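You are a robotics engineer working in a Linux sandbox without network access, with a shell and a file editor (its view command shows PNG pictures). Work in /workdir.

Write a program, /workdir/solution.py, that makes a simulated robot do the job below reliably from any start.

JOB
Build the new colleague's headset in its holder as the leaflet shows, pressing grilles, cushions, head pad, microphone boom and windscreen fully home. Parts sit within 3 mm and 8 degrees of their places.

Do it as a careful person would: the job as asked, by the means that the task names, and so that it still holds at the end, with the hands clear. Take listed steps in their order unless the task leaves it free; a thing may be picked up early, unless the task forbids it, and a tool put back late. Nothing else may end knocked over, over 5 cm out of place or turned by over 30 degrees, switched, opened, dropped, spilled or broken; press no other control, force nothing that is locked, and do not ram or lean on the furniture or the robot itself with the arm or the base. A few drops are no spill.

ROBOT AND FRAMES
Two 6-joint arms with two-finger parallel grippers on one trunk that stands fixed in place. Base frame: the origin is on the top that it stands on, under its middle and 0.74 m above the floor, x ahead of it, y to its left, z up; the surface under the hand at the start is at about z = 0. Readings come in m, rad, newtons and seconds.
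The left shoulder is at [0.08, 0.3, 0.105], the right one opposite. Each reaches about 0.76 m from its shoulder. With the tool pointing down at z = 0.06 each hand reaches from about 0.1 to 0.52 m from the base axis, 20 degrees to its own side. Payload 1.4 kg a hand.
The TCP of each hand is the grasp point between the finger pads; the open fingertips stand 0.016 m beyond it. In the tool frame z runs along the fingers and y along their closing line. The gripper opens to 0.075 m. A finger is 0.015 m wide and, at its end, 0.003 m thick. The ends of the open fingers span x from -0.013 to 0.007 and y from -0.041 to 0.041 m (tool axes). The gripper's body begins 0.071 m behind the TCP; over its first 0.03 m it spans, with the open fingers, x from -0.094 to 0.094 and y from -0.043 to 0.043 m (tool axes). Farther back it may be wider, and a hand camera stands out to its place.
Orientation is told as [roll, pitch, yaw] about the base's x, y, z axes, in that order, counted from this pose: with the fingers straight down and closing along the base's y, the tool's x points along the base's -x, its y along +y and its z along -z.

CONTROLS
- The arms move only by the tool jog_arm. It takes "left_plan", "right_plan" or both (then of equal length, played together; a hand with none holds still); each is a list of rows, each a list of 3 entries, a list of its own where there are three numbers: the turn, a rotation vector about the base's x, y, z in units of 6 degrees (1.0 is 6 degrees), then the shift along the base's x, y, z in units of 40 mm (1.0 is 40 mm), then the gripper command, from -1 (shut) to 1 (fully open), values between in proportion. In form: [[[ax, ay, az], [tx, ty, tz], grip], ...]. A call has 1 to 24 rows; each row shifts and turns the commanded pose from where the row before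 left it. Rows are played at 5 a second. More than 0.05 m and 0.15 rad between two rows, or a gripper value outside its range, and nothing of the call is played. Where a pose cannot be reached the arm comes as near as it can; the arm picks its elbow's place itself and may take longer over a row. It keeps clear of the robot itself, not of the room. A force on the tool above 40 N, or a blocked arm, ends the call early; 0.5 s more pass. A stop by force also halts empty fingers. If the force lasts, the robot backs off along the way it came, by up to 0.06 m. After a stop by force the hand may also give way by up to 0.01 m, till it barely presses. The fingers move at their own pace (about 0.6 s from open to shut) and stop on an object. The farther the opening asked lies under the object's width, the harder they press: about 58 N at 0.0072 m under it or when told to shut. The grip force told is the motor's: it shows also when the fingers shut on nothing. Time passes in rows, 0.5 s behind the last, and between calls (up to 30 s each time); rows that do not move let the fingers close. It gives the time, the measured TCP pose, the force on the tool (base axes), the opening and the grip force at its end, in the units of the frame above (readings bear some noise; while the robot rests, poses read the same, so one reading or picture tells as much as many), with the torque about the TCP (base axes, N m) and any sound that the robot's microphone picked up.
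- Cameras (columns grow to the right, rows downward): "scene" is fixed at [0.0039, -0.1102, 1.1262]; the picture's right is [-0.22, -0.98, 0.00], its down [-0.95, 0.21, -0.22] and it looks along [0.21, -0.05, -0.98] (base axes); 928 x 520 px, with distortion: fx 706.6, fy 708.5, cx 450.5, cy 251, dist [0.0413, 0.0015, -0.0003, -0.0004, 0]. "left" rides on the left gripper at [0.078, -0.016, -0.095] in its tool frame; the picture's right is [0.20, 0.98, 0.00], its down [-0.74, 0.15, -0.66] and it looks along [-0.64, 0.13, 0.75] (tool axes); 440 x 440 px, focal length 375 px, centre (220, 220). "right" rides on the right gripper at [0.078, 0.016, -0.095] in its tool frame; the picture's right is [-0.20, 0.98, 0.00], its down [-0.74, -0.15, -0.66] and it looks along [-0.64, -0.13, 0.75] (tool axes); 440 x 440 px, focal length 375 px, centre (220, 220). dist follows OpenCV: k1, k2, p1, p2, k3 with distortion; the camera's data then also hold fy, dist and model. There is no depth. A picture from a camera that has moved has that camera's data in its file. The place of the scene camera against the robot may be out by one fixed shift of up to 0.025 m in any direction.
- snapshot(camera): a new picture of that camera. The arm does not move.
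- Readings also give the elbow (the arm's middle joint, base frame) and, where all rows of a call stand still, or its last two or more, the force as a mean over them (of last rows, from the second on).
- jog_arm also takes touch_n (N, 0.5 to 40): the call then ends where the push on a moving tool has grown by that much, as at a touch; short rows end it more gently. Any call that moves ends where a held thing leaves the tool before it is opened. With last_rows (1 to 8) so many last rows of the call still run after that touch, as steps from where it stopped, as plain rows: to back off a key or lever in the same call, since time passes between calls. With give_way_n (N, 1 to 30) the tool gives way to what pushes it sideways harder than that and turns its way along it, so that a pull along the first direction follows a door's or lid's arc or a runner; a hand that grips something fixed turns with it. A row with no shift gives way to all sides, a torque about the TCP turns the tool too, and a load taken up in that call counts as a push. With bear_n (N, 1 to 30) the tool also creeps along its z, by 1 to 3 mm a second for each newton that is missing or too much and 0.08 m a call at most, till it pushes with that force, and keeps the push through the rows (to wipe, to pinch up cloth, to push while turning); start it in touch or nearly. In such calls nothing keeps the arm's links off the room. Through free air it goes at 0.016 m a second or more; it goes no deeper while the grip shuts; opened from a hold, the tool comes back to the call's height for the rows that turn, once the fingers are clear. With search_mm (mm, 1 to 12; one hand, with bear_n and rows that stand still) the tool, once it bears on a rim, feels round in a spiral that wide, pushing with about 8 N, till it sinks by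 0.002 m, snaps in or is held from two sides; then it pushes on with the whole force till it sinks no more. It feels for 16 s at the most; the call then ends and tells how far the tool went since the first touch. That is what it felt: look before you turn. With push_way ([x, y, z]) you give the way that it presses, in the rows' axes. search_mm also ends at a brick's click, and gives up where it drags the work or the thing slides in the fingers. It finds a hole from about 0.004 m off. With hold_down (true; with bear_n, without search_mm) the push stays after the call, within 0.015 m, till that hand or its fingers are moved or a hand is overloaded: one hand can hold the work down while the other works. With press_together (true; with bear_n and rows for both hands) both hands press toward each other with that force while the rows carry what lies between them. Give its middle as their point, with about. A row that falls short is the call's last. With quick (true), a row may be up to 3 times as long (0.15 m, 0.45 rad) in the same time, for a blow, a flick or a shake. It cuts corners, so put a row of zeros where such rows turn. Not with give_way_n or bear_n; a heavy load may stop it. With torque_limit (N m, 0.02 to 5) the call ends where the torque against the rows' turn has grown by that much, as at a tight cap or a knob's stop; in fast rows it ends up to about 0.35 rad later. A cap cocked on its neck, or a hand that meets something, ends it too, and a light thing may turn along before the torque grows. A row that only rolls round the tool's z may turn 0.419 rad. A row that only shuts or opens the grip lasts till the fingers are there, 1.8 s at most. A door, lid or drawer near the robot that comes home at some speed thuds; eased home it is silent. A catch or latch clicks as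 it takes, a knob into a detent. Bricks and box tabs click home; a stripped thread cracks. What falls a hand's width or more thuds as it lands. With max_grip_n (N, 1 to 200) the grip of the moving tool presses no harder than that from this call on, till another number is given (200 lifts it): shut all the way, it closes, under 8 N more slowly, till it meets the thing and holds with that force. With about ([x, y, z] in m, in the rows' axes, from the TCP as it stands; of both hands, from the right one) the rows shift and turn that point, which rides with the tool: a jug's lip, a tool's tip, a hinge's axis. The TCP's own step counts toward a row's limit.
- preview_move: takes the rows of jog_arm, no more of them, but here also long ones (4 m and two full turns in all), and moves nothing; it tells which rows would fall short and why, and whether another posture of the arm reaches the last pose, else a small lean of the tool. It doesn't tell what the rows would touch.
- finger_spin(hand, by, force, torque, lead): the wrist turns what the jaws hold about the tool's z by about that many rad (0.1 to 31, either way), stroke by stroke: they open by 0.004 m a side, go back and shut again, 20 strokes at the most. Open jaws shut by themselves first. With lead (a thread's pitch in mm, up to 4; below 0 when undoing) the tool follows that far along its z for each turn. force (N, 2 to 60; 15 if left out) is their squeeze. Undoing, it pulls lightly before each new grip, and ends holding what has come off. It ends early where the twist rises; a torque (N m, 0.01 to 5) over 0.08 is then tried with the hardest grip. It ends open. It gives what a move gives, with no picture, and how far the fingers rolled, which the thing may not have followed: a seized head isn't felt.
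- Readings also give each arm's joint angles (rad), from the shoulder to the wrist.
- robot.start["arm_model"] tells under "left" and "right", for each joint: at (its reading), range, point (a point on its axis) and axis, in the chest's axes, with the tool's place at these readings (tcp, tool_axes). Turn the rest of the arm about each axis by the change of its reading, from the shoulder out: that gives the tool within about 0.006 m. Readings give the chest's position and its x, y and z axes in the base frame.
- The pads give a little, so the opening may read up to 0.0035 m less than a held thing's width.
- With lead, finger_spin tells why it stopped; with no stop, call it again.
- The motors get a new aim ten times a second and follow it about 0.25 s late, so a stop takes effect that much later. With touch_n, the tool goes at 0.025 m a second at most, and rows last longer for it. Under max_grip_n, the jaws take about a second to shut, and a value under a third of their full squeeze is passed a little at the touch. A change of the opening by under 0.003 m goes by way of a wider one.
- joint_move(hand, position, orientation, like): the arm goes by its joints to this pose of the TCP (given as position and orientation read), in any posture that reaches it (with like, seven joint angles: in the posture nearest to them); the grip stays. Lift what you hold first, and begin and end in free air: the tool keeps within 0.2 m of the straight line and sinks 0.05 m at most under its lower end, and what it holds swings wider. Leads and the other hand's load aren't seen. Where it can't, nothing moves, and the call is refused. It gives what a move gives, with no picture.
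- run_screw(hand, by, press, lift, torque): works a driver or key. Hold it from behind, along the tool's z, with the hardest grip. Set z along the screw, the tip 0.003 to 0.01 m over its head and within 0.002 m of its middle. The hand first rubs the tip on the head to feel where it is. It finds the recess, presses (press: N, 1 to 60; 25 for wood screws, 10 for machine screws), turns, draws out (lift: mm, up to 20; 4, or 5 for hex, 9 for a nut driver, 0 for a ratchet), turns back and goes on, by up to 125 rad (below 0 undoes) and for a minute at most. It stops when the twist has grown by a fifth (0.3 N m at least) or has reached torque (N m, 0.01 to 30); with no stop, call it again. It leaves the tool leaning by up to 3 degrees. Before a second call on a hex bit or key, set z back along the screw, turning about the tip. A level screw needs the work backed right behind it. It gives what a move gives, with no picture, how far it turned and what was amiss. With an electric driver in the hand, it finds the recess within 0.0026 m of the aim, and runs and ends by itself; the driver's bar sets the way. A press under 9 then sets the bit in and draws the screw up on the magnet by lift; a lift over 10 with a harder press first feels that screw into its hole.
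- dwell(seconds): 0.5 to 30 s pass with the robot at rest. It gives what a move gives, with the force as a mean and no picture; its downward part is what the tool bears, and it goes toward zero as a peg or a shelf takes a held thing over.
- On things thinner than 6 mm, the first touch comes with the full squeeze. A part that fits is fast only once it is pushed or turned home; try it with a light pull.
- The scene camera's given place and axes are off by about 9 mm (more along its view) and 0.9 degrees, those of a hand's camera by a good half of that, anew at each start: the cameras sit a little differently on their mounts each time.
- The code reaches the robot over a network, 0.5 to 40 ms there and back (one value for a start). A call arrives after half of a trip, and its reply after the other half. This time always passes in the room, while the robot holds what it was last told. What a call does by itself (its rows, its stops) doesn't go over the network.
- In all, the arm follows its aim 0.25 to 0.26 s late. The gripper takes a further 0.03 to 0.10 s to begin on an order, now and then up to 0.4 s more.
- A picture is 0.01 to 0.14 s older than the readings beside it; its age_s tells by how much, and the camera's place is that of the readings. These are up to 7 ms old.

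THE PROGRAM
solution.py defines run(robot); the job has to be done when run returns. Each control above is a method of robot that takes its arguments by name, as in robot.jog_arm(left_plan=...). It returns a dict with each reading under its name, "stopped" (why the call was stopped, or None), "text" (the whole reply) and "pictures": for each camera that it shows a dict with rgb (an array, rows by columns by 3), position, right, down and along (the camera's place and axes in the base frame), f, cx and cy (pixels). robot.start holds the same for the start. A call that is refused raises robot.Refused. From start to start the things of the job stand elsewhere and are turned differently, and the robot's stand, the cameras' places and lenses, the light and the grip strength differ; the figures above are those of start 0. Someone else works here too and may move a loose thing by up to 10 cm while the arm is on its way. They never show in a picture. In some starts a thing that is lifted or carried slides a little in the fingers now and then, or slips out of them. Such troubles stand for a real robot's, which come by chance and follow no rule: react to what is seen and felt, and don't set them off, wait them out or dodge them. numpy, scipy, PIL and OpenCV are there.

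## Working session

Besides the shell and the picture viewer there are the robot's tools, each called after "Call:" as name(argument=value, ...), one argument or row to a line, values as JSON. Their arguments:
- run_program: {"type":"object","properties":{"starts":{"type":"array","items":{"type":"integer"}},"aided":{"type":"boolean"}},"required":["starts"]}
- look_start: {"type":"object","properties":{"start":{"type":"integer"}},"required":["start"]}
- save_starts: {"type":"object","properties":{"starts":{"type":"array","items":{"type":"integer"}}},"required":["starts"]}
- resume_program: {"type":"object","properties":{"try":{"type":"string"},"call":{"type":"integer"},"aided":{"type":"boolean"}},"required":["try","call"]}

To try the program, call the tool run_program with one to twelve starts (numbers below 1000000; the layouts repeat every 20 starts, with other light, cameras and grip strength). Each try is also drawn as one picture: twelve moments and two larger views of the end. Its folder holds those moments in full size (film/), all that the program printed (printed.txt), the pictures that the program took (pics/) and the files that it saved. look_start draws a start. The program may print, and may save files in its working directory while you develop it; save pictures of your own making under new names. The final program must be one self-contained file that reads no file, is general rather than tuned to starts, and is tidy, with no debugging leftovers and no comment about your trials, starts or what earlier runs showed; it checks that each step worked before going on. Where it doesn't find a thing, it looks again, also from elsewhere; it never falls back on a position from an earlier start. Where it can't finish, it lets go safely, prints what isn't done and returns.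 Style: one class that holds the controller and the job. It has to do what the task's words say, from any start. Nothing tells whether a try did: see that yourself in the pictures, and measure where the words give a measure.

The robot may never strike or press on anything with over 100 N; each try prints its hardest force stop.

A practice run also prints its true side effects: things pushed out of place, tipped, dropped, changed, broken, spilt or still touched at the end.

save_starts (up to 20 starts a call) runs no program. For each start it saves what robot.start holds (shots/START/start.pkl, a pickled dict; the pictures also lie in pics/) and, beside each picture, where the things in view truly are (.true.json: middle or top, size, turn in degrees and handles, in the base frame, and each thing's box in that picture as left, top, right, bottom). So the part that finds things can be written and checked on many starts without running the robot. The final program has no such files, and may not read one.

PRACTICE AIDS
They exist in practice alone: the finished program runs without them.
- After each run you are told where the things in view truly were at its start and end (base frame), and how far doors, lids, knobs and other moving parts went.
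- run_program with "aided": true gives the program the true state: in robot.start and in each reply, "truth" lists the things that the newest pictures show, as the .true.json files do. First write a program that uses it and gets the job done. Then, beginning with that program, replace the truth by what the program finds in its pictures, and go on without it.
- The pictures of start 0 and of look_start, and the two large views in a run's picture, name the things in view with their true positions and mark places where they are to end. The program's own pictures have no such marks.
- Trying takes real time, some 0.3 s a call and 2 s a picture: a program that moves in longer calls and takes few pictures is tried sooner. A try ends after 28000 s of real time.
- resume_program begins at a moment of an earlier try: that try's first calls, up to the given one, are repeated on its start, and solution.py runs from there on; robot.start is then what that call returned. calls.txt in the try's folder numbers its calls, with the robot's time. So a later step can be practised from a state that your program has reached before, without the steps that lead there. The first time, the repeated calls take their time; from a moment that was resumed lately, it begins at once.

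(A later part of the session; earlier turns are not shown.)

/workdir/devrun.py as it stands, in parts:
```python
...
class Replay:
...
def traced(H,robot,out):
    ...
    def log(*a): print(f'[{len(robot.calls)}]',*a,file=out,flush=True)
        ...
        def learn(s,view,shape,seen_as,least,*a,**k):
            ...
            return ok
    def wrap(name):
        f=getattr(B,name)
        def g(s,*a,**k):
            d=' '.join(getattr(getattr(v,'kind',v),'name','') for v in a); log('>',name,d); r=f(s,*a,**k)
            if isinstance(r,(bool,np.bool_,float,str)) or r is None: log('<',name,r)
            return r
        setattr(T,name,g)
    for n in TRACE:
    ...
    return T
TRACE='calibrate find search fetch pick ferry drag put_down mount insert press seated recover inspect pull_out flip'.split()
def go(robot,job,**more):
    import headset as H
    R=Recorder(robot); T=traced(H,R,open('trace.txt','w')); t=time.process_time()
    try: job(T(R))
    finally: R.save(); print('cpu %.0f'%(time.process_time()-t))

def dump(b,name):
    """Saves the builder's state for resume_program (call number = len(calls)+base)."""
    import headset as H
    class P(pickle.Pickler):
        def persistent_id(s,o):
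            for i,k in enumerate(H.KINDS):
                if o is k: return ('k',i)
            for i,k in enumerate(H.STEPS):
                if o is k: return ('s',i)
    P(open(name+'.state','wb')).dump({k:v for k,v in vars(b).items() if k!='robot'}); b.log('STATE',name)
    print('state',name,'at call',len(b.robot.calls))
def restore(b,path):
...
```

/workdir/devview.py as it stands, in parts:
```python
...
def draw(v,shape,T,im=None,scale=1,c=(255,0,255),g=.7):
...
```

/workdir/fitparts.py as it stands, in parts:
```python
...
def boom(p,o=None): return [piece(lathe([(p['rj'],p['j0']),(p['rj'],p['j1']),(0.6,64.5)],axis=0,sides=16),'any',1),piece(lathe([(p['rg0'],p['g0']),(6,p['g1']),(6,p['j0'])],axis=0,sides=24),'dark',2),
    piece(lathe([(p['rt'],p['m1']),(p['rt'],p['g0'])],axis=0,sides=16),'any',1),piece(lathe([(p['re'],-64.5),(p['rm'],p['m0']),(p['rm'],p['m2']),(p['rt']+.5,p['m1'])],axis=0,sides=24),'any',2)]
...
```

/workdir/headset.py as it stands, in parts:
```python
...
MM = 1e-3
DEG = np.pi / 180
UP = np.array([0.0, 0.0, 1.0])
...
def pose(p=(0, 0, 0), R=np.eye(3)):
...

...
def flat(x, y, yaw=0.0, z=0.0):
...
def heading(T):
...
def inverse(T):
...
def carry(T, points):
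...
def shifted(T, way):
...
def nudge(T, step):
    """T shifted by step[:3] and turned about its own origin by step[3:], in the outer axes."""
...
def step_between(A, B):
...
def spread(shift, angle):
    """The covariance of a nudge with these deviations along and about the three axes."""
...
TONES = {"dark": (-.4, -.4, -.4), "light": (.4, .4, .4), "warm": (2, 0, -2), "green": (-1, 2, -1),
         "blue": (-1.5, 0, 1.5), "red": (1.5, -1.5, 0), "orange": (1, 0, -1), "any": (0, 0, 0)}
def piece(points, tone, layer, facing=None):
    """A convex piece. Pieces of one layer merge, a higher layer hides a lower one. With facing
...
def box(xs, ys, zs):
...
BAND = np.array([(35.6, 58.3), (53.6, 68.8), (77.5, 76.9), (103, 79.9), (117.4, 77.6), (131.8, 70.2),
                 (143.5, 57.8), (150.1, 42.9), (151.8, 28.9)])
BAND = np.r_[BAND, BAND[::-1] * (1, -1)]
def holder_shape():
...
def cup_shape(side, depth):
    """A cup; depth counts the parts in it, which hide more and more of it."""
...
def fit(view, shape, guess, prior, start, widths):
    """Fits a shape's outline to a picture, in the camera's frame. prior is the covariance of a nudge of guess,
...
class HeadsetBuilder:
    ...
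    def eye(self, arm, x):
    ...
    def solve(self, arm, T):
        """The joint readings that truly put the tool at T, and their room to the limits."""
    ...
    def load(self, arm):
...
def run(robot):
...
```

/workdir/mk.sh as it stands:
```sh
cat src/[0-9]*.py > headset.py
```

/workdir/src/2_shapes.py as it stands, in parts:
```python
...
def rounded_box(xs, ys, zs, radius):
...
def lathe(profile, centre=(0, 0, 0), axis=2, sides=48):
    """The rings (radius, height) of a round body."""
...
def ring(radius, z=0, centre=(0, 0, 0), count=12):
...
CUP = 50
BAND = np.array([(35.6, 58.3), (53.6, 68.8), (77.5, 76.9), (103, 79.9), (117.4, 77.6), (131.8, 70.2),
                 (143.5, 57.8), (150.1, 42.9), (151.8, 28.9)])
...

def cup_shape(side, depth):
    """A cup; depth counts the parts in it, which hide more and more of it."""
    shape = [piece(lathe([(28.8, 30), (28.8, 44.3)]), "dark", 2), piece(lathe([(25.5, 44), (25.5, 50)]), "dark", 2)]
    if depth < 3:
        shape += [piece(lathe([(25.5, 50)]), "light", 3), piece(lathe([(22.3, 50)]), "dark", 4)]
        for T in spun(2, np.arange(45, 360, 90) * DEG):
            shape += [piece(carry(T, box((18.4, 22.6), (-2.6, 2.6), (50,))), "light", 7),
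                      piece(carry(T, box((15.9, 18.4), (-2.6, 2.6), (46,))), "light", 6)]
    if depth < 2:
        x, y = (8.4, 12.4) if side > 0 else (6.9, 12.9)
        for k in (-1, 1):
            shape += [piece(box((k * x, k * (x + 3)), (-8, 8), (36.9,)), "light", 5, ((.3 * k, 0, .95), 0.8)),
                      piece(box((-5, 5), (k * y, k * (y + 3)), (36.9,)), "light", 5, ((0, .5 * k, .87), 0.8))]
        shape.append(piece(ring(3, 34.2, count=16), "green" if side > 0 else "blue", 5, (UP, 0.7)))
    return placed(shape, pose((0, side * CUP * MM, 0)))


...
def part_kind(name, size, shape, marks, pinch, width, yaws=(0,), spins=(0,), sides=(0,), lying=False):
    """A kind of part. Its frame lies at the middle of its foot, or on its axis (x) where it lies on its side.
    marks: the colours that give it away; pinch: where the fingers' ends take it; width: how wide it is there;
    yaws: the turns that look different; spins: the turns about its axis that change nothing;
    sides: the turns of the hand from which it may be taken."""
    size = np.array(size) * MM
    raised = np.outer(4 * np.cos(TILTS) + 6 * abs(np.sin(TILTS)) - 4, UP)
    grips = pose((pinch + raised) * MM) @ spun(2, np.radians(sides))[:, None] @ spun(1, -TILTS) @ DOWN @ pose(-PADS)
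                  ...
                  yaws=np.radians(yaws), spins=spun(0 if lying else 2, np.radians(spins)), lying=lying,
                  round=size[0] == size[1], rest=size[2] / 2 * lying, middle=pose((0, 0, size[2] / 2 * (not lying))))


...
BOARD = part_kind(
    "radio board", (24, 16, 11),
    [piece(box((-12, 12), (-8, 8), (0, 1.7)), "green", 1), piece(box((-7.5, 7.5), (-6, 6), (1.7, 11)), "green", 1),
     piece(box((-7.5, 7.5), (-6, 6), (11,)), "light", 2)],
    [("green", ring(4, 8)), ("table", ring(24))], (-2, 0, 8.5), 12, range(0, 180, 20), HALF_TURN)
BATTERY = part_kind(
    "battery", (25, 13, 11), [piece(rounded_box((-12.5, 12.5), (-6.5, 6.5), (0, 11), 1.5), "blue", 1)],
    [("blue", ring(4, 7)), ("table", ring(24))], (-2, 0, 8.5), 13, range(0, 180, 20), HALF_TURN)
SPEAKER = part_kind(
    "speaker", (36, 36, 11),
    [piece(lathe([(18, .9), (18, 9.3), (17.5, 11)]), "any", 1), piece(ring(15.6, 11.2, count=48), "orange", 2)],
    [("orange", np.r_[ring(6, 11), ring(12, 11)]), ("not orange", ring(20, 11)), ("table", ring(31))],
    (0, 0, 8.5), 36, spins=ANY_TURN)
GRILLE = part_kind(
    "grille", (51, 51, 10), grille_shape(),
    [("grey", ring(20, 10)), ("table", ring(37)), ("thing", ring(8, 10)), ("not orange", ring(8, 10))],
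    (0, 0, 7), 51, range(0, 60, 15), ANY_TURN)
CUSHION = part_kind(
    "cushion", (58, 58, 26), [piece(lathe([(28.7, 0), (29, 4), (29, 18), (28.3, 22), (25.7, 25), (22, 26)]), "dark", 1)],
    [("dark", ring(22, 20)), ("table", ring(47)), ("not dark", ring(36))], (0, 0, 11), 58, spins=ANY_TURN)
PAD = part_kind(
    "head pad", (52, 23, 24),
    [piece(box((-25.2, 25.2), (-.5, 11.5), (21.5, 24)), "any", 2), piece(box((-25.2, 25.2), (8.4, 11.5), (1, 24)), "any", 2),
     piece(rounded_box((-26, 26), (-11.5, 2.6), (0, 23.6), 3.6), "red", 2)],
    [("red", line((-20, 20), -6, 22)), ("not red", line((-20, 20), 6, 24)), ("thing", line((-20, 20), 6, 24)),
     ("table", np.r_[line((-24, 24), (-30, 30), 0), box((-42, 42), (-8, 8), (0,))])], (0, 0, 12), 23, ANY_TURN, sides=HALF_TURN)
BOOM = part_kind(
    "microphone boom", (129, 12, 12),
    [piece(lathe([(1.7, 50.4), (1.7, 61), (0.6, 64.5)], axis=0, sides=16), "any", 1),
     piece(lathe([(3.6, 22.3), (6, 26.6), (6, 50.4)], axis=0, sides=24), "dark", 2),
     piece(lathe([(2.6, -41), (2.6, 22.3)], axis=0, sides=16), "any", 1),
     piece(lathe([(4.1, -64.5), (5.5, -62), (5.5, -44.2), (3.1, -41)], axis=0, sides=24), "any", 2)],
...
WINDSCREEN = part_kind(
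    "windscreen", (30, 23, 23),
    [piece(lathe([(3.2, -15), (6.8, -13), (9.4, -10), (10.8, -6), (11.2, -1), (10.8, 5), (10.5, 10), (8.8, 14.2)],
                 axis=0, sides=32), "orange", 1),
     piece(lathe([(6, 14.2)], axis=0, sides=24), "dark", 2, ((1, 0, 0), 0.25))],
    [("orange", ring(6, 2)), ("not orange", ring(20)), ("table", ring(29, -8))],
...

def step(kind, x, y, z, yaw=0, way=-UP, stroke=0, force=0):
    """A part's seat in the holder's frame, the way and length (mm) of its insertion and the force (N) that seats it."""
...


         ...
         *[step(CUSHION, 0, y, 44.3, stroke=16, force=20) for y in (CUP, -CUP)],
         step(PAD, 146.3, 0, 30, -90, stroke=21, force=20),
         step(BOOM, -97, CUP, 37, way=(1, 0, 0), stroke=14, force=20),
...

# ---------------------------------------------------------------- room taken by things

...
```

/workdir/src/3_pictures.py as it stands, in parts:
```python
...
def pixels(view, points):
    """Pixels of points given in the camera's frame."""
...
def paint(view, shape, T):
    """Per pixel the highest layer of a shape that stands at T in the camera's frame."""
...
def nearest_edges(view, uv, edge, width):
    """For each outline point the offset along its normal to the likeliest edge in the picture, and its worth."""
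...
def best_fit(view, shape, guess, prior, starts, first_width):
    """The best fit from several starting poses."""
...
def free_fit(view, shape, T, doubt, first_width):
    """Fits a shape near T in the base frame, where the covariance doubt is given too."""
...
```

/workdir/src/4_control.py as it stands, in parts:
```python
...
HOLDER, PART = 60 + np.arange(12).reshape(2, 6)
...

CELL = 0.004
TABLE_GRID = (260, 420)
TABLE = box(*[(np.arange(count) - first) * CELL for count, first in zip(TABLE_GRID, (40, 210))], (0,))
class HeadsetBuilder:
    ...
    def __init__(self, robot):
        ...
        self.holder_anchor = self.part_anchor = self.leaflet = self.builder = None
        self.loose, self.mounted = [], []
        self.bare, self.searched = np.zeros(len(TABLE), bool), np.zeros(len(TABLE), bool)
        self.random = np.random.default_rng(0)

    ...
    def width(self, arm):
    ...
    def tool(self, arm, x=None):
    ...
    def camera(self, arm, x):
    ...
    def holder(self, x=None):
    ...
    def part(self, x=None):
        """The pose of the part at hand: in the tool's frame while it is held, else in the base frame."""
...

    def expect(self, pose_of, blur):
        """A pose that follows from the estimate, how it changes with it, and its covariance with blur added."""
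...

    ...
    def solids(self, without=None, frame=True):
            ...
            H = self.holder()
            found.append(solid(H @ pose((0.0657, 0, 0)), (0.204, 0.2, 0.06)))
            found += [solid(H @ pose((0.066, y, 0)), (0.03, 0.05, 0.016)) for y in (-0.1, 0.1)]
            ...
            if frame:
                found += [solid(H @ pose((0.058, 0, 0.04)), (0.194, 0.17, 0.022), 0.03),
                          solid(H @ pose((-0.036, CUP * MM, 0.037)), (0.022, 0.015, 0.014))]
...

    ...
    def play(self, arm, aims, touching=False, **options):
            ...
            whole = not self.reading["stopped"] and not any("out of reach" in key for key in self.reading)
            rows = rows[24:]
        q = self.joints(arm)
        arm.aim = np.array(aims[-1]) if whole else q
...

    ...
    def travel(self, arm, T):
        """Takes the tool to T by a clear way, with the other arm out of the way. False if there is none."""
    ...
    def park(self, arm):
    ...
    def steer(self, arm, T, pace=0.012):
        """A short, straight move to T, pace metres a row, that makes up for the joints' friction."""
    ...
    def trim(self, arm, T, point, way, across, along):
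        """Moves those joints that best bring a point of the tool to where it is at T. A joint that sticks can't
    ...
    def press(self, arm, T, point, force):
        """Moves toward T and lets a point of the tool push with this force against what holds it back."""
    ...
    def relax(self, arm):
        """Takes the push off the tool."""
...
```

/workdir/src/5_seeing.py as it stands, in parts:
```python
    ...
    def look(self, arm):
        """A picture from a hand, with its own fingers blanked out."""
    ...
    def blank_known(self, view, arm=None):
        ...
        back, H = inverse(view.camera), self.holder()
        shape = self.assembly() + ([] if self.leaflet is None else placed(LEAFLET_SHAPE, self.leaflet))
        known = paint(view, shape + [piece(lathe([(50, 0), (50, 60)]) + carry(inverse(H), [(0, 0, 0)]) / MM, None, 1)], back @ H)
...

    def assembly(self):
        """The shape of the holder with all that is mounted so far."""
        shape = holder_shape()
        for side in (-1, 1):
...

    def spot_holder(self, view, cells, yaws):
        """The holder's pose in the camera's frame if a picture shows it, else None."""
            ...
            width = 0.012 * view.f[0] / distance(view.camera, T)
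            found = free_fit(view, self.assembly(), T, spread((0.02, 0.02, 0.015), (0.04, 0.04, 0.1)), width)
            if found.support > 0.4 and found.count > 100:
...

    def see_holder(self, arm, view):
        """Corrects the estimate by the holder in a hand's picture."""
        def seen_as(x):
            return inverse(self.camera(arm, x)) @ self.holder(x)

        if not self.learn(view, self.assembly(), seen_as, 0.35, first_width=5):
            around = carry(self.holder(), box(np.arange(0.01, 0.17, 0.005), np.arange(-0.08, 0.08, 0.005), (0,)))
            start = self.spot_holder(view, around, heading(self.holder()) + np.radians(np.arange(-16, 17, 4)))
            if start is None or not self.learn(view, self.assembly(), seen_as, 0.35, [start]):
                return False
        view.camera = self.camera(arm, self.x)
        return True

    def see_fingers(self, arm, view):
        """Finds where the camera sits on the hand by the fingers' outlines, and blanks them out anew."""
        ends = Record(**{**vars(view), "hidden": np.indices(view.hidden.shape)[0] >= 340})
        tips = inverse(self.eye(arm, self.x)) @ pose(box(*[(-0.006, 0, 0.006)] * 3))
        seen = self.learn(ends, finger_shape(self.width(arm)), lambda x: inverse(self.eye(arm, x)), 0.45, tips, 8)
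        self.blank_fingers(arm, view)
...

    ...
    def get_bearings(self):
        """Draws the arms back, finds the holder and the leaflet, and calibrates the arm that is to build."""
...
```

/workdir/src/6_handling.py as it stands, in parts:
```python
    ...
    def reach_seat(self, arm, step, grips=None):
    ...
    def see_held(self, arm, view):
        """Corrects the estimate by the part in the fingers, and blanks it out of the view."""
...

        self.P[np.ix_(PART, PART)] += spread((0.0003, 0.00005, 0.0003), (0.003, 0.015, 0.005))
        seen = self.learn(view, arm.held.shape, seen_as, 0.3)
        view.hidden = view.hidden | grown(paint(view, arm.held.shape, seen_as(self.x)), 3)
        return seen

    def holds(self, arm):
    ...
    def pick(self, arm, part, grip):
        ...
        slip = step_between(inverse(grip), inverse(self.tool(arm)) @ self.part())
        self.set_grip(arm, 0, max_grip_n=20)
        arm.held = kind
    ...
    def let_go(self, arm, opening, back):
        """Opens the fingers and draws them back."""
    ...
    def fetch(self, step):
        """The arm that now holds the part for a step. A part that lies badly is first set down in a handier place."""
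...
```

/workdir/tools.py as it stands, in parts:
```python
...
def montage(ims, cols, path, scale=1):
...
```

Call:
resume_program(
  try="017_start0",
  call=13,
)

```text
start 0: the program ran to its end; ended at 98 s after 38 calls; force stops 0; side effects: none; picture: runs/024_start0/film.png
truly, at the start (base frame, m): radio board middle [0.294, 0.209, 0.006], turned 70.0 degrees; headset battery middle [0.373, -0.406, 0.006], turned 91.0 degrees; speaker middle [0.373, 0.339, 0.006], turned 99.0 degrees; speaker middle [0.272, -0.261, 0.006], turned 34.0 degrees; speaker grille middle [0.101, 0.068, 0.005], turned 65.0 degrees; ear cushion middle [0.139, 0.199, 0.013], turned -45.0 degrees; speaker grille middle [0.243, -0.574, 0.005], turned -105.0 degrees; ear cushion middle [0.135, -0.112, 0.013], turned -117.0 degrees; head pad middle [0.168, -0.237, 0.012], turned -25.0 degrees; microphone boom middle [0.302, 0.12, 0.006], turned 36.0 degrees; foam windscreen middle [0.467, -0.447, 0.011], turned 38.0 degrees; headset frame middle [0.334, -0.1, 0.041], turned -90.0 degrees; leaflet middle [0.567, -0.124, 0.133], turned -88.0 degrees
truly, at the end (base frame, m): radio board middle [0.294, 0.209, 0.006], turned 70.0 degrees; headset battery middle [0.373, -0.406, 0.006], turned 91.0 degrees; speaker middle [0.373, 0.339, 0.006], turned 99.0 degrees; speaker middle [0.272, -0.261, 0.006], turned 34.0 degrees; speaker grille middle [0.101, 0.068, 0.005], turned 65.0 degrees; ear cushion middle [0.139, 0.199, 0.013], turned -45.0 degrees; speaker grille middle [0.243, -0.574, 0.005], turned -105.0 degrees; ear cushion middle [0.135, -0.112, 0.013], turned -117.0 degrees; head pad middle [0.168, -0.237, 0.012], turned -25.0 degrees; microphone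 boom middle [0.302, 0.12, 0.006], turned 36.0 degrees; foam windscreen middle [0.467, -0.447, 0.011], turned 38.0 degrees; headset frame middle [0.334, -0.1, 0.041], turned -90.0 degrees; leaflet middle [0.567, -0.124, 0.133], turned -88.0 degrees
no 0.09 0 0.14 60 0
cpu 0
```

```bash
cd /workdir; rm -f v/a.png; cat > ba_views.py <<'E'
from devview import *
def mk(rgb,hidden): return Record(rgb=rgb.astype(np.float32),f=np.array([375.,375.]),centre=np.array([219.5,219.5]),k=0,hidden=hidden,colours=None,camera=np.eye(4))
L=pickle.load(open('runs/024_start0/log.pkl','rb'))
E
python3 - <<'E'
from ba_views import *
st=pickle.load(open('runs/017_start0/calls.pkl','rb'))[0]; print(st['pictures']['right']['f'],st['pictures']['right'].get('dist'))
shape=holder_shape()+cup_shape(1,0)+cup_shape(-1,0); ims=[]
for i,(rgb,hid,T,q) in enumerate(L):
    v=mk(rgb,hid); v.f[:]=st['pictures']['right']['f']; f=best_fit(v,shape,T,spread(.005,.02),[T],8)
    print(i,'%.2f'%f.support,f.count,step_between(inverse(T),inverse(f.pose))*1000)
    ims.append(draw(v,shape,f.pose,scale=1.4)[::-1,::-1][60:])
montage([ims[i] for i in (0,3,8,15)],2,'v/a.png')
E
```

```text
375.4 None
0 0.67 396 [ 0.889  1.157 -5.979 16.118  9.741  5.574]
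1 0.67 402 [ 0.204  2.379 -4.335  7.71  12.596  5.232]
2 0.68 362 [  0.316   1.875  -1.315 -13.245   9.923  -1.499]
3 0.74 394 [ -0.967   0.376  -0.218 -10.277  -2.05  -11.279]
4 0.79 305 [-0.811 -1.363  0.315 -2.871  2.88  -3.462]
5 0.58 577 [-3.5   -1.334  0.1   -1.771 -8.358 -7.442]
6 0.91 279 [-0.241 -0.672  1.261 -3.928  7.8   -2.335]
7 0.72 770 [-0.966 -1.525  0.827 -2.135  3.713 -1.619]
8 0.72 513 [-2.452  0.189  0.901 -6.223 -1.743 -1.306]
9 0.64 771 [-2.609  1.317  0.583 -6.465 -2.874  0.129]
10 0.67 681 [-3.253  1.311  0.876 -5.976 -6.39   0.136]
11 0.66 864 [-1.877 -1.546 -0.477  1.819 -4.249 -4.95 ]
12 0.77 423 [-2.708 -0.766  0.298  2.437  1.236  7.318]
13 0.64 398 [-1.731  0.668  0.935 -5.38   3.775 -1.304]
14 0.70 504 [ 0.365 -1.118  0.159 -3.162  3.093 -2.729]
15 0.58 808 [-0.911  0.176  1.908 -8.457 -2.412  7.588]
16 0.63 754 [-0.551 -0.917  0.562 -1.236  0.588 -3.029]
```

View /workdir/v/a.png

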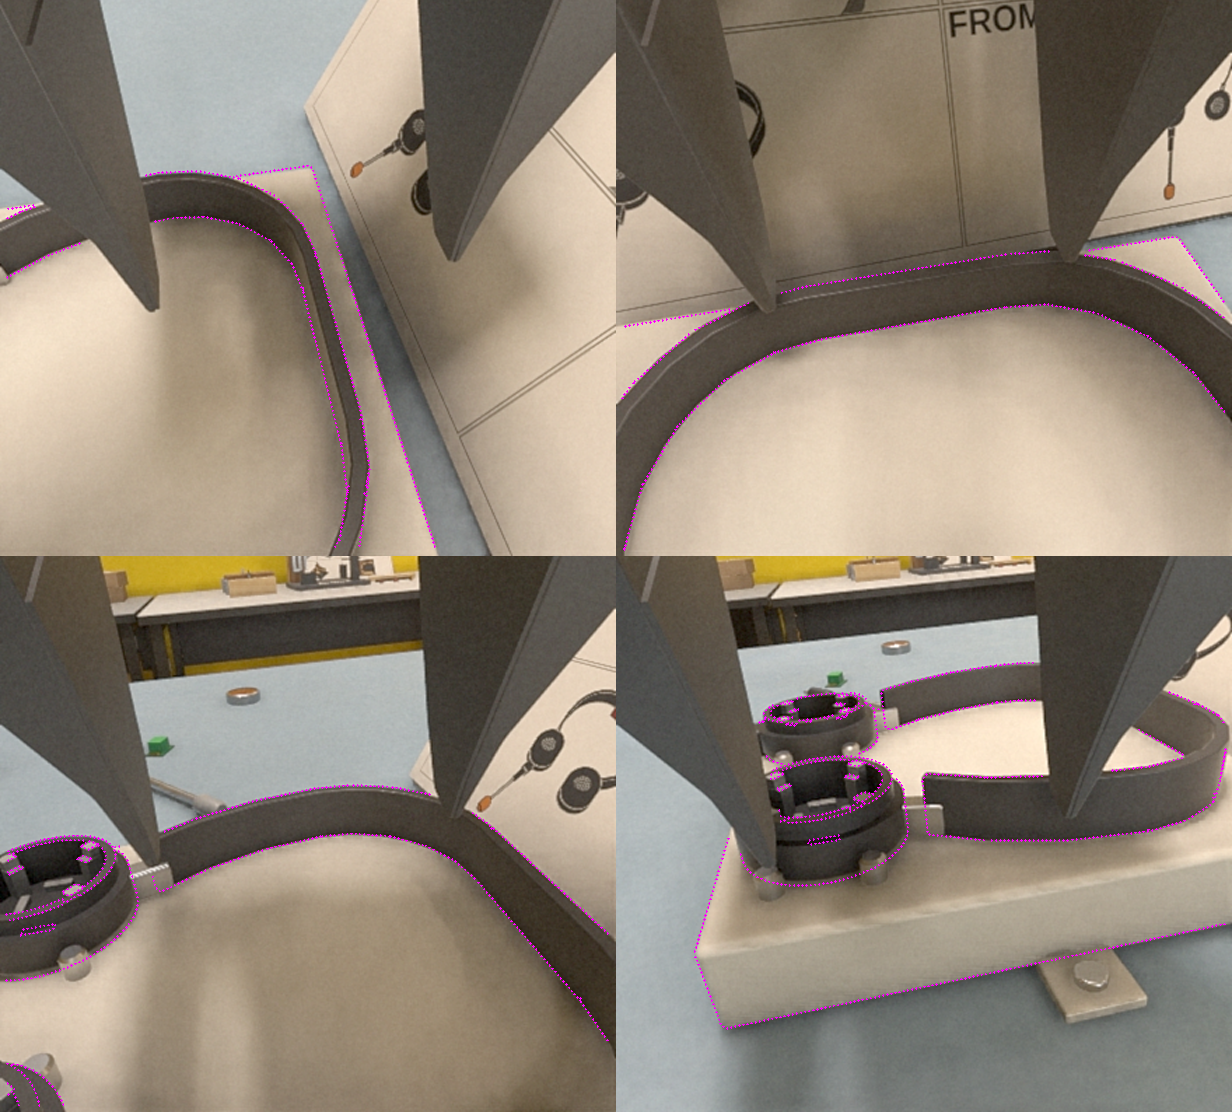

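```bash
cd /workdir; cat > ba.py <<'E'
"""Bundle adjustment of shape parameters. items: (view, shape_of(params), prior pose in camera frame, prior covariance of a nudge)."""
from devview import *
def links(view,shape,T):
    eye=inverse(T)[:3,3]; vis=[p.facing is None or np.dot(p.facing[0],eye-p.points[0])>p.facing[1]*np.linalg.norm(eye-p.points[0]) for p in shape]
    layers=paint(view,[p for p,v in zip(shape,vis) if v],T); out=[]; base=0
    for p,v in zip(shape,vis):
        first=base; base+=len(p.points); seen=carry(T,p.points)
        if not v or p.tone is None or seen[:,2].min()<.015: continue
        uv=pixels(view,seen); a=cv2.convexHull(uv.astype(np.float32),returnPoints=False).ravel(); b=np.roll(a,-1); run=uv[b]-uv[a]; l=np.hypot(*run.T)+1e-9; e=np.cumsum(l)
        s=np.arange(1.5,min(e[-1],4000),3); k=np.searchsorted(e,s); t=1-(e[k]-s)/l[k]; t=t*seen[a[k],2]/(t*seen[a[k],2]+(1-t)*seen[b[k],2])
        out.append(np.c_[a[k]+first,b[k]+first,t,run[k,::-1]*(1,-1)/l[k,None],np.tile((*TONES[p.tone],p.layer),(len(k),1))])
    o=np.vstack(out); uv=pixels(view,carry(T,pts(o,np.vstack([p.points for p in shape])))); m=((uv>4)&(uv<435)).all(1); o,uv=o[m],uv[m]
    i,u=(tuple(np.int32(np.round(uv+side*o[:,3:5])).T[::-1]) for side in (-1,2))
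    return o[(layers[i]<=o[:,8])&(layers[u]<o[:,8])&~view.hidden[i]]
def pts(o,P): return P[o[:,0].astype(int)]*(1-o[:,2:3])+P[o[:,1].astype(int)]*o[:,2:3]
def bundle(items,p0,sd,poses,widths=(3,2,2,1.5,1.2,1.2)):
    p=np.array(p0,float); n=len(p); poses=list(poses)
    for w in widths:
        A=np.diag(1/np.square(sd)); g=-A@(p-p0); keep=[]; hit=[]; cache={}
        for (v,mk,T0,C),T in zip(items,poses):
            if mk not in cache:
                al=lambda p:np.vstack([q.points for q in mk(p)]); P=al(p); cache[mk]=(mk(p),P,[(al(p+.01*np.eye(n)[i])-P)/.01 for i in range(n)])
            shape,P,dP=cache[mk]; o=links(v,shape,T); lever=pts(o,P)@T[:3,:3].T; seen=lever+T[:3,3]
            ac=o[:,3:5]*v.f/seen[:,2:]; pull=np.c_[ac,-(ac*seen[:,:2]).sum(1)/seen[:,2]]; J=np.c_[pull,np.cross(lever,pull)]
            K=np.stack([((pts(o,d)@T[:3,:3].T)*pull).sum(1) for d in dP],1)
            off,worth=nearest_edges(v,pixels(v,seen),Record(normal=o[:,3:5],tone=o[:,5:8]),w); wt=worth/(1+(off/w)**2)**2/3
            S=np.linalg.inv(C); Hh=np.linalg.inv(J.T@(J*wt[:,None])+S); B=K.T@(J*wt[:,None]); r=J.T@(wt*off)-S@step_between(T0,T)
            A+=K.T@(K*wt[:,None])-B@Hh@B.T; g+=K.T@(wt*off)-B@Hh@r; keep.append((Hh,B,r)); hit.append((worth*np.exp(-.5*(off/.8)**2)).mean())
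        d=np.linalg.solve(A,g); p+=d; poses=[nudge(T,Hh@(r-B.T@d)) for T,(Hh,B,r) in zip(poses,keep)]
    return p,np.sqrt(np.diag(np.linalg.inv(A))),poses,np.array(hit)
def camera_prior(T,shift,angle):
    """Covariance of a nudge of T (shape in the camera's frame) where the camera is unsure by shift and angle about the fingertips."""
    M=np.eye(6); r=T[:3,3]-(0,0,.13); M[:3,3:]=np.cross(np.eye(3),r).T
    return M@spread(shift,angle)@M.T
E
cat > ba_band.py <<'E'
from ba import *
from ba_views import mk,L
def shape_of(p):
    B=p[:18].reshape(9,2); B=np.r_[B,B[::-1]*(1,-1)]; t,z0,z1,x0,x1,y,bev,zt,bb=p[18:27]
    s=[piece(np.r_[box((x0,x1),(bev-y,y-bev),(bev,zt-bev)),box((x0+bev,x1-bev),(-y,y),(bev,zt-bev)),box((x0+bev,x1-bev),(bev-y,y-bev),(zt,))],'warm',1)]+holder_shape()[1:3]
    for a,b in zip(B,B[1:]):
        ac=(b-a)[::-1]*(1,-1)*t/np.linalg.norm(b-a); s.append(piece([(*(q+k*ac),z) for q in (a,b) for k in (-1,1) for z in (z0,z1)],'dark',2))
    return s+cup_shape(1,0)+cup_shape(-1,0)
p0=np.r_[BAND[:9].ravel(),2.3,30,50.7,-36,167.3,99.6,1.5,30,0]; sd=np.r_[[1.5]*18,1,2,2,1,1,1,.7,.3,.1]
items=[];poses=[]
for rgb,hid,T,q in L:
    v=mk(rgb,hid); v.f[:]=375.4; C=camera_prior(T,.0008,.005); items.append((v,shape_of,T,C)); poses.append(best_fit(v,shape_of(p0),T,C,[T],8).pose)
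p,s,poses,hit=bundle(items,p0,sd,poses,(4,4,3,3,3,2,2,2,1.5,1.5,1.2,1.2,1.2))
print(p[:18].reshape(9,2).round(1).tolist(),p[18:].round(2),s[18:].round(2))
for i,((v,_,T0,C),T) in enumerate(zip(items,poses)):
    f=best_fit(v,shape_of(p),T0,spread(.005,.02),[T],3); print(i,'%.2f'%hit[i],(step_between(inverse(T0),inverse(T))*1000).round(1),'free',(step_between(inverse(T0),inverse(f.pose))*1000).round(1))
E
python3 ba_band.py
```

```text
[[35.4, 58.2], [53.9, 69.0], [78.1, 77.0], [103.3, 80.0], [117.3, 77.9], [131.8, 70.7], [144.2, 58.1], [150.8, 43.8], [152.6, 30.3]] [  2.27  30.42  51.36 -35.68 169.19  99.74   1.84  30.03   0.  ] [0.03 0.08 0.07 0.16 0.16 0.13 0.15 0.15 0.1 ]
0 0.75 [-1.5  0.9 -0.   0.2 -5.8  2. ] free [-1.9  1.7  0.3 -3.  -8.1  2.4]
1 0.73 [-1.8  1.2  0.  -3.7 -5.2  2. ] free [-1.9  1.4  0.  -4.  -6.5  2.6]
2 0.70 [-0.5  0.3  0.5 -2.4  2.6  1.3] free [-1.1  0.2  0.8 -1.   1.   2.9]
3 0.76 [-0.  -0.8  0.6 -5.  -0.6 -4. ] free [ 0.1 -0.4  0.5 -6.9 -0.1 -6.3]
4 0.79 [ 0.1 -1.5  0.8 -2.7  2.5 -0.1] free [ 0.2 -0.8  1.3 -6.3  6.  -5.6]
5 0.71 [-2.3 -0.7  0.8 -3.3 -7.8 -3.2] free [-2.4 -0.8  0.9 -3.  -8.7 -3.8]
6 0.92 [-0.5 -0.9  1.2 -3.7  2.4 -0.6] free [-1.  -0.8  1.1 -3.6  0.5 -1.8]
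7 0.73 [-1.5 -1.6  0.5 -1.9 -2.3 -1.5] free [-1.6 -1.6  0.5 -1.8 -2.4 -1.5]
8 0.73 [-2.  -0.4  1.5 -5.4 -5.1  1.2] free [-2.6 -0.1  1.7 -7.1 -7.4 -0.3]
9 0.69 [-2.   0.7  1.5 -7.4 -6.1  3.3] free [-2.2  0.7  1.5 -7.6 -7.1  2.5]
10 0.75 [-1.9  0.8  1.9 -6.7 -8.8  2.8] free [ -2.4   0.7   2.1  -7.4 -10.5   1.2]
11 0.74 [-2.  -0.7  1.4 -3.5 -9.  -3.6] free [ -2.7  -0.8   1.4  -3.  -11.6  -4.5]
12 0.79 [-1.9  0.   0.9  1.7 -0.6  0.6] free [-3.  -0.4  0.9  3.2 -4.3  5.2]
13 0.64 [-1.1 -0.5 -0.  -0.2 -2.1  1. ] free [-2.4  0.2  0.9 -2.2 -3.   0.5]
14 0.71 [-0.4 -1.2  0.5 -2.5 -2.5 -2.6] free [-0.4 -1.1  0.6 -2.5 -2.3 -3.5]
15 0.65 [-1.8  0.4  1.6 -6.8 -7.9  3.4] free [-2.1  0.4  1.7 -7.3 -8.9  2.5]
16 0.66 [-0.6 -0.9 -0.3 -1.3 -4.4 -3.1] free [-0.7 -1.  -0.4 -1.4 -4.7 -2.9]
```

```bash
cd /workdir; python3 - <<'E'
s=open('src/2_shapes.py').read()
a=s.index("BAND = np.array("); z=s.index("def cup_shape(")
s=s[:a]+'''BAND = np.array([(35.4, 58.2), (53.9, 69), (78.1, 77), (103.4, 80.1), (117.4, 78), (131.9, 70.8),
                 (144.3, 58.2), (150.9, 43.8), (152.7, 30.3)])
BAND = np.r_[BAND, BAND[::-1] * (1, -1)]
PLATE_SHAPE = [piece(rounded_box((-35.7, 169.3), (-99.8, 99.8), (0, 30), 2.5), "warm", 1)]


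def frame_shape():
    """The headset's band and the socket for the boom."""
    shape = [piece(box((-46.6, -25), (CUP - 7.5, CUP + 7.5), (31.1, 43.5)), "dark", 2),
             piece(lathe([(3, -46.6)], (0, CUP, 37), axis=0, sides=24), "light", 3, ((-1, 0, 0), 0.2))]
    for a, b in zip(BAND, BAND[1:]):
        across = (b - a)[::-1] * (1, -1) * 2.3 / np.linalg.norm(b - a)
        shape.append(piece([(*(p + k * across), z) for p in (a, b) for k in (-1, 1) for z in (30.4, 51.4)], "dark", 2))
    return shape


'''+s[z:]
s=s.replace("((.3 * k, 0, .95), 0.8))","((.3 * k, 0, .95), 0.8))").replace("((0, .5 * k, .87), 0.8))","((0, .3 * k, .95), 0.8))")
s=s.replace("step(PAD, 146.3,","step(PAD, 147.2,")
s=s.replace("                  round=size[0] == size[1], rest=size[2] / 2 * lying, middle=pose((0, 0, size[2] / 2 * (not lying))))",
"                  round=size[0] == size[1], rest=size[2] / 2 * lying, nose=size * (lying / 2, 0, 0),\n                  middle=pose((0, 0, size[2] / 2 * (not lying))))")
open('src/2_shapes.py','w').write(s)

s=open('src/4_control.py').read()
s=s.replace("    def expect(self, pose_of, blur):","    def loosen(self, states, doubt):\n        self.P[np.ix_(states, states)] += doubt\n\n    def expect(self, pose_of, blur):")
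s=s.replace("H @ pose((0.0657, 0, 0)), (0.204, 0.2, 0.06)","H @ pose((0.0668, 0, 0)), (0.205, 0.2, 0.06)").replace("H @ pose((0.058, 0, 0.04)), (0.194, 0.17, 0.022)","H @ pose((0.063, 0, 0.041)), (0.185, 0.166, 0.022)")
s=s.replace("            rows = rows[24:]\n","            self.snapped |= \"snap\" in self.reading.get(\"heard\", \"\")\n            rows = rows[24:]\n")
s=s.replace("        self.loose, self.mounted = [], []\n","        self.loose, self.mounted, self.snapped = [], [], False\n")
open('src/4_control.py','w').write(s)

s=open('src/5_seeing.py').read()
s=s.replace("shape = self.assembly() + ([] if","shape = PLATE_SHAPE + self.assembly() + ([] if")
s=s.replace('''        """The shape of the holder with all that is mounted so far."""
        shape = holder_shape()''','''        """The shape of the headset as far as it is built."""
        shape = frame_shape()''')
s=s.replace("found = free_fit(view, self.assembly(), T,","found = free_fit(view, PLATE_SHAPE + self.assembly(), T,")
a=s.index("    def see_holder("); z=s.index("    def see_fingers(")
s=s[:a]+'''    def see_holder(self, arm, view):
        """Corrects the estimate by the headset in a hand's picture, looking farther around where it doesn't fit."""
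        def seen_as(x):
            return inverse(self.camera(arm, x)) @ self.holder(x)

        shape = self.assembly()
        seen = self.learn(view, shape, seen_as, 0.5)
        if not seen:
            self.loosen(HOLDER, spread((0.001, 0.001, 0), (0, 0, 0.008)))
            seen = self.learn(view, shape, seen_as, 0.35, shifted(seen_as(self.x), AROUND), 5)
        if not seen and arm.held is None:
            around = carry(self.holder(), box(np.arange(0.01, 0.17, 0.005), np.arange(-0.08, 0.08, 0.005), (0,)))
            start = self.spot_holder(view, around, heading(self.holder()) + np.radians(np.arange(-16, 17, 4)))
            seen = start is not None and self.learn(view, shape, seen_as, 0.35, [start])
        view.camera = self.camera(arm, self.x)
        return seen

'''+s[z:]
open('src/5_seeing.py','w').write(s)
s=open('src/4_control.py').read()
s=s.replace("CELL = 0.004\n","AROUND = np.r_[[(0, 0, 0)], ring(3.5, count=6)] * MM\n\nCELL = 0.004\n")
open('src/4_control.py','w').write(s)

s=open('src/6_handling.py').read()
s=s.replace('''        self.P[np.ix_(PART, PART)] += spread((0.0003, 0.00005, 0.0003), (0.003, 0.015, 0.005))
        seen = self.learn(view, arm.held.shape, seen_as, 0.3)
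''','''        self.loosen(PART, spread((0.0002, 0.00005, 0.0002), (0.003, 0.01, 0.005)))
        seen = self.learn(view, arm.held.shape, seen_as, 0.4)
        if not seen:
            self.loosen(PART, spread((0.003, 0.0003, 0.003), (0.03, 0.12, 0.03)))
            seen = self.learn(view, arm.held.shape, seen_as, 0.3, shifted(seen_as(self.x), AROUND), 8)
''').replace("max_grip_n=20","max_grip_n=30")
open('src/6_handling.py','w').write(s)
E
cat > src/7_building.py <<'E'

    # ------------------------------------------------------------ building

    def see_work(self, arm):
        """Looks at the held part and at the headset in one picture."""
        view = self.look(arm)
        return self.holds(arm) and self.see_held(arm, view) and self.see_holder(arm, view)

    def aim_at(self, step, seat, back):
        """The tool's pose with the held part this far before its seat."""
        return self.holder() @ shifted(seat, -step.way * back) @ inverse(self.part())

    def short_of(self, arm, step):
        """How far the held part still has to go."""
        return (step.seat - inverse(self.holder()) @ self.tool(arm) @ self.part())[:3, 3] @ step.way

    def line_up(self, arm, step, seat):
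        """Brings the held part's nose just before its seat's mouth."""
        way = self.holder()[:3, :3] @ step.way
        self.steer(arm, self.aim_at(step, seat, step.stroke + 0.003))
        for tolerance in (0.0007, 0.0008, 0.0009, 0.001, 0.0012, 0.0014):
            if not self.see_work(arm):
                return False
            if self.trim(arm, self.aim_at(step, seat, step.stroke + 0.002), carry(self.part(), [step.kind.nose])[0], way, tolerance, 0.002):
                break
        return True

    def push_home(self, arm, step, seat):
        """Pushes the held part in, harder each time it sticks, till it snaps or, if it only rests there, is down."""
        way, force, self.snapped = self.holder()[:3, :3] @ step.way, 0, False
        while self.holds(arm):
            short = self.short_of(arm, step)
            if force > (step.force if short < step.stroke - 0.002 else step.force / 2):
                break
            self.press(arm, self.aim_at(step, seat, max(short - 0.008, -0.002)), carry(self.part(), [step.kind.nose])[0], way * force)
            if self.snapped:
                return True
            self.loosen(HOLDER, spread((0.0003, 0.0003, 0), (0, 0, 0.003)))
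            self.see_work(arm)
            if not step.snaps and self.short_of(arm, step) < 0.0013:
                return True
            force += 3 * (short - self.short_of(arm, step) < 0.003)
        return False

    def mount(self, arm, step):
        """Puts the held part into its seat and lets go. False if it didn't get there."""
        kind = step.kind
        cost = self.reach_seat(arm, step, inverse(self.part())[None])[0]
        seat = step.seat @ kind.spins[cost.argmin()]
        if not (np.isfinite(cost.min()) and self.travel(arm, self.aim_at(step, seat, step.stroke + 0.018))):
            return False
        for _ in range(5):
            home = self.see_work(arm) and self.line_up(arm, step, seat) and self.push_home(arm, step, seat)
            self.relax(arm)
            if home:
                self.let_go(arm, kind.ajar, 0.035 * UP)
                self.loosen(HOLDER, spread((0.0005, 0.0005, 0), (0, 0, 0.005)))
                return True
            if not self.holds(arm):
                break
            self.steer(arm, self.aim_at(step, seat, step.stroke + 0.012), 0.005)
        return False

    def build(self):
        self.get_bearings()
        for step in STEPS:
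            arm = self.fetch(step)
            if not self.mount(arm, step):
                raise RuntimeError("not mounted")
            self.mounted.append(step)
            self.see_holder(arm, self.look(arm))
        for arm in self.arms:
            self.park(arm)
E
python3 - <<'E'
s=open('/workdir/src/2_shapes.py').read()
a=s.index("def step(kind"); z=s.index("# ---------------------------------------------------------------- room taken")
s=s[:a]+'''def step(kind, x, y, z, stroke, yaw=0, way=-UP, snaps=True):
    """A part's seat in the holder's frame, the length (mm) and way of its insertion, and the most force (N) for it."""
    return Record(kind=kind, seat=flat(x * MM, y * MM, yaw * DEG, z * MM), stroke=stroke * MM, way=np.array(way, float),
                  snaps=snaps, force=21 if snaps else 6)


STEPS = [step(BOARD, 0, CUP, 34, 3, 90, snaps=False), step(BATTERY, 0, -CUP, 34, 3, 90, snaps=False),
         *[step(SPEAKER, 0, y, 46, 4, snaps=False) for y in (CUP, -CUP)],
         *[step(GRILLE, 0, y, 50, 7) for y in (CUP, -CUP)],
         *[step(CUSHION, 0, y, 44.3, 16) for y in (CUP, -CUP)],
         step(PAD, 147.2, 0, 30, 21.5, -90),
         step(BOOM, -97, CUP, 37, 14, way=(1, 0, 0)),
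         step(WINDSCREEN, -158, CUP, 37, 19, way=(1, 0, 0))]


'''+s[z:]
open('/workdir/src/2_shapes.py','w').write(s)
s=open('/workdir/devrun.py').read()
s=s.replace("TRACE='calibrate find search fetch pick ferry drag put_down mount insert press seated recover inspect pull_out flip'.split()","TRACE='calibrate glance search fetch pick drag put_down mount line_up push_home check recover rummage flip'.split()")
s=s.replace("    def wrap(name):","""        def press(s,arm,T,point,force):
            r=B.press(s,arm,T,point,force); log('  press %.0f'%np.linalg.norm(force),'F',np.round(s.reading[arm.name+'_ft_force'],1),s.reading.get('heard','')); return r
        def see_work(s,arm):
            r=B.see_work(s,arm); st=H.STEPS[len(s.mounted)]
            if arm.held is not None:
                e=H.step_between(st.seat@st.kind.spins,H.inverse(s.holder())@s.tool(arm)@s.part()); e=e[np.linalg.norm(e[:,3:],axis=1).argmin()]
                log('  work',r,(e*1000).round(1),'w %.1f'%(s.width(arm)*1000))
            return r
        def mount(s,arm,step):
            if 'calls.pkl' not in os.listdir('.') and os.path.basename(os.getcwd())!='tmp': dump(s,'s%d_%d'%(len(s.mounted),len(robot.calls)),False)
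            return T._mount(s,arm,step)
    def wrap(name):""").replace("        setattr(T,name,g)","        setattr(T,'_mount' if name=='mount' else name,g)")
s=s.replace("def dump(b,name):","def dump(b,name,say=True):").replace("    print('state',name","    if say: print('state',name")
s=s.replace("    try: job(T(R))\n","    try: job(T(R))\n    except RuntimeError as e: print('ERR',e)\n")
open('/workdir/devrun.py','w').write(s)
E
sh mk.sh; cat > solution.py <<'E'
import sys; sys.path.insert(0,'/workdir')
from devrun import *
def job(b):
    b.build()
def run(robot): go(robot,job)
E
cp solution.py shim.py
```

```text
(no output)
```

Call:
run_program(
  starts=[0,1,2],
)

```text
start 0: the program ran to its end; ended at 907 s after 576 calls; force stops 0; side effects: headset foam is still touched; picture: runs/025_start0/film.png
truly, at the start (base frame, m): radio board middle [0.294, 0.209, 0.006], turned 70.0 degrees; headset battery middle [0.373, -0.406, 0.006], turned 91.0 degrees; speaker middle [0.373, 0.339, 0.006], turned 99.0 degrees; speaker middle [0.272, -0.261, 0.006], turned 34.0 degrees; speaker grille middle [0.101, 0.068, 0.005], turned 65.0 degrees; ear cushion middle [0.139, 0.199, 0.013], turned -45.0 degrees; speaker grille middle [0.243, -0.574, 0.005], turned -105.0 degrees; ear cushion middle [0.135, -0.112, 0.013], turned -117.0 degrees; head pad middle [0.168, -0.237, 0.012], turned -25.0 degrees; microphone boom middle [0.302, 0.12, 0.006], turned 36.0 degrees; foam windscreen middle [0.467, -0.447, 0.011], turned 38.0 degrees; headset frame middle [0.334, -0.1, 0.041], turned -90.0 degrees; leaflet middle [0.567, -0.124, 0.133], turned -88.0 degrees
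truly, at the end (base frame, m): speaker grille middle [0.281, -0.05, 0.055], turned 59.0 degrees; ear cushion middle [0.28, -0.15, 0.057], turned -37.0 degrees; speaker grille middle [0.28, -0.15, 0.055], turned -19.0 degrees; ear cushion middle [0.281, -0.05, 0.057], turned -179.0 degrees; head pad middle [0.428, -0.101, 0.044], turned -91.0 degrees; microphone boom middle [0.183, -0.049, 0.037], turned -91.0 degrees; foam windscreen middle [0.095, -0.049, 0.041], turned -89.0 degrees; headset frame middle [0.335, -0.101, 0.041], turned -91.0 degrees
ERR not mounted
cpu 35

start 1: the program ran to its end; ended at 233 s after 122 calls; force stops 0; side effects: none; picture: runs/025_start1/film.png
truly, at the start (base frame, m): radio board middle [0.369, 0.24, 0.006], turned -172.0 degrees; headset battery middle [0.117, -0.436, 0.006], turned -67.0 degrees; speaker middle [0.105, -0.049, 0.006], turned -25.0 degrees; speaker middle [0.382, -0.357, 0.006], turned -172.0 degrees; speaker grille middle [0.326, 0.024, 0.005], turned 168.0 degrees; ear cushion middle [0.534, 0.11, 0.013], turned 172.0 degrees; speaker grille middle [0.181, -0.111, 0.005], turned -117.0 degrees; ear cushion middle [0.555, -0.494, 0.013], turned -7.0 degrees; head pad middle [0.214, -0.294, 0.012], turned 150.0 degrees; microphone boom middle [0.269, 0.148, 0.006], turned -2.0 degrees; foam windscreen middle [0.239, -0.469, 0.011], turned -7.0 degrees; headset frame middle [0.334, -0.15, 0.041], turned -90.0 degrees; leaflet middle [0.573, -0.183, 0.133], turned -88.0 degrees
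truly, at the end (base frame, m): radio board middle [0.28, -0.1, 0.04], turned 90.0 degrees; headset battery middle [0.127, -0.443, 0.006], turned 180.0 degrees; speaker middle [0.105, -0.049, 0.006], turned -25.0 degrees; speaker middle [0.382, -0.357, 0.006], turned -172.0 degrees; speaker grille middle [0.326, 0.024, 0.005], turned 168.0 degrees; ear cushion middle [0.534, 0.11, 0.013], turned 172.0 degrees; speaker grille middle [0.181, -0.111, 0.005], turned -117.0 degrees; ear cushion middle [0.555, -0.494, 0.013], turned -7.0 degrees; head pad middle [0.214, -0.294, 0.012], turned 150.0 degrees; microphone boom middle [0.269, 0.148, 0.006], turned -2.0 degrees; foam windscreen middle [0.239, -0.469, 0.011], turned -7.0 degrees; headset frame middle [0.334, -0.15, 0.041], turned -90.0 degrees; leaflet middle [0.573, -0.183, 0.133], turned -88.0 degrees
ERR not mounted
cpu 18

start 2: the program ran to its end; ended at 506 s after 374 calls; force stops 0; side effects: headset foam is still touched; picture: runs/025_start2/film.png
truly, at the start (base frame, m): radio board middle [0.455, 0.187, 0.006], turned -35.0 degrees; headset battery middle [0.392, -0.28, 0.006], turned 0.0 degrees; speaker middle [0.31, 0.039, 0.006], turned 45.0 degrees; speaker middle [0.083, -0.499, 0.006], turned -40.0 degrees; speaker grille middle [0.44, 0.078, 0.005], turned -23.0 degrees; ear cushion middle [0.181, 0.213, 0.013], turned 101.0 degrees; speaker grille middle [0.159, -0.099, 0.005], turned 78.0 degrees; ear cushion middle [0.314, -0.351, 0.013], turned -40.0 degrees; head pad middle [0.262, -0.572, 0.012], turned -179.0 degrees; microphone boom middle [0.291, 0.22, 0.006], turned 26.0 degrees; foam windscreen middle [0.411, -0.539, 0.011], turned 0.0 degrees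; leaflet middle [0.573, -0.284, 0.133], turned -91.0 degrees; headset frame middle [0.334, -0.15, 0.041], turned -90.0 degrees
truly, at the end (base frame, m): speaker grille middle [0.281, -0.1, 0.055], turned -51.0 degrees; ear cushion middle [0.28, -0.2, 0.057], turned -132.0 degrees; speaker grille middle [0.28, -0.2, 0.055], turned 29.0 degrees; ear cushion middle [0.281, -0.1, 0.057], turned 8.0 degrees; head pad middle [0.428, -0.151, 0.044], turned -90.0 degrees; microphone boom middle [0.184, -0.1, 0.036], turned -90.0 degrees; foam windscreen middle [0.094, -0.099, 0.036], turned -89.0 degrees; headset frame middle [0.335, -0.15, 0.041], turned -90.0 degrees
ERR not mounted
cpu 22
```

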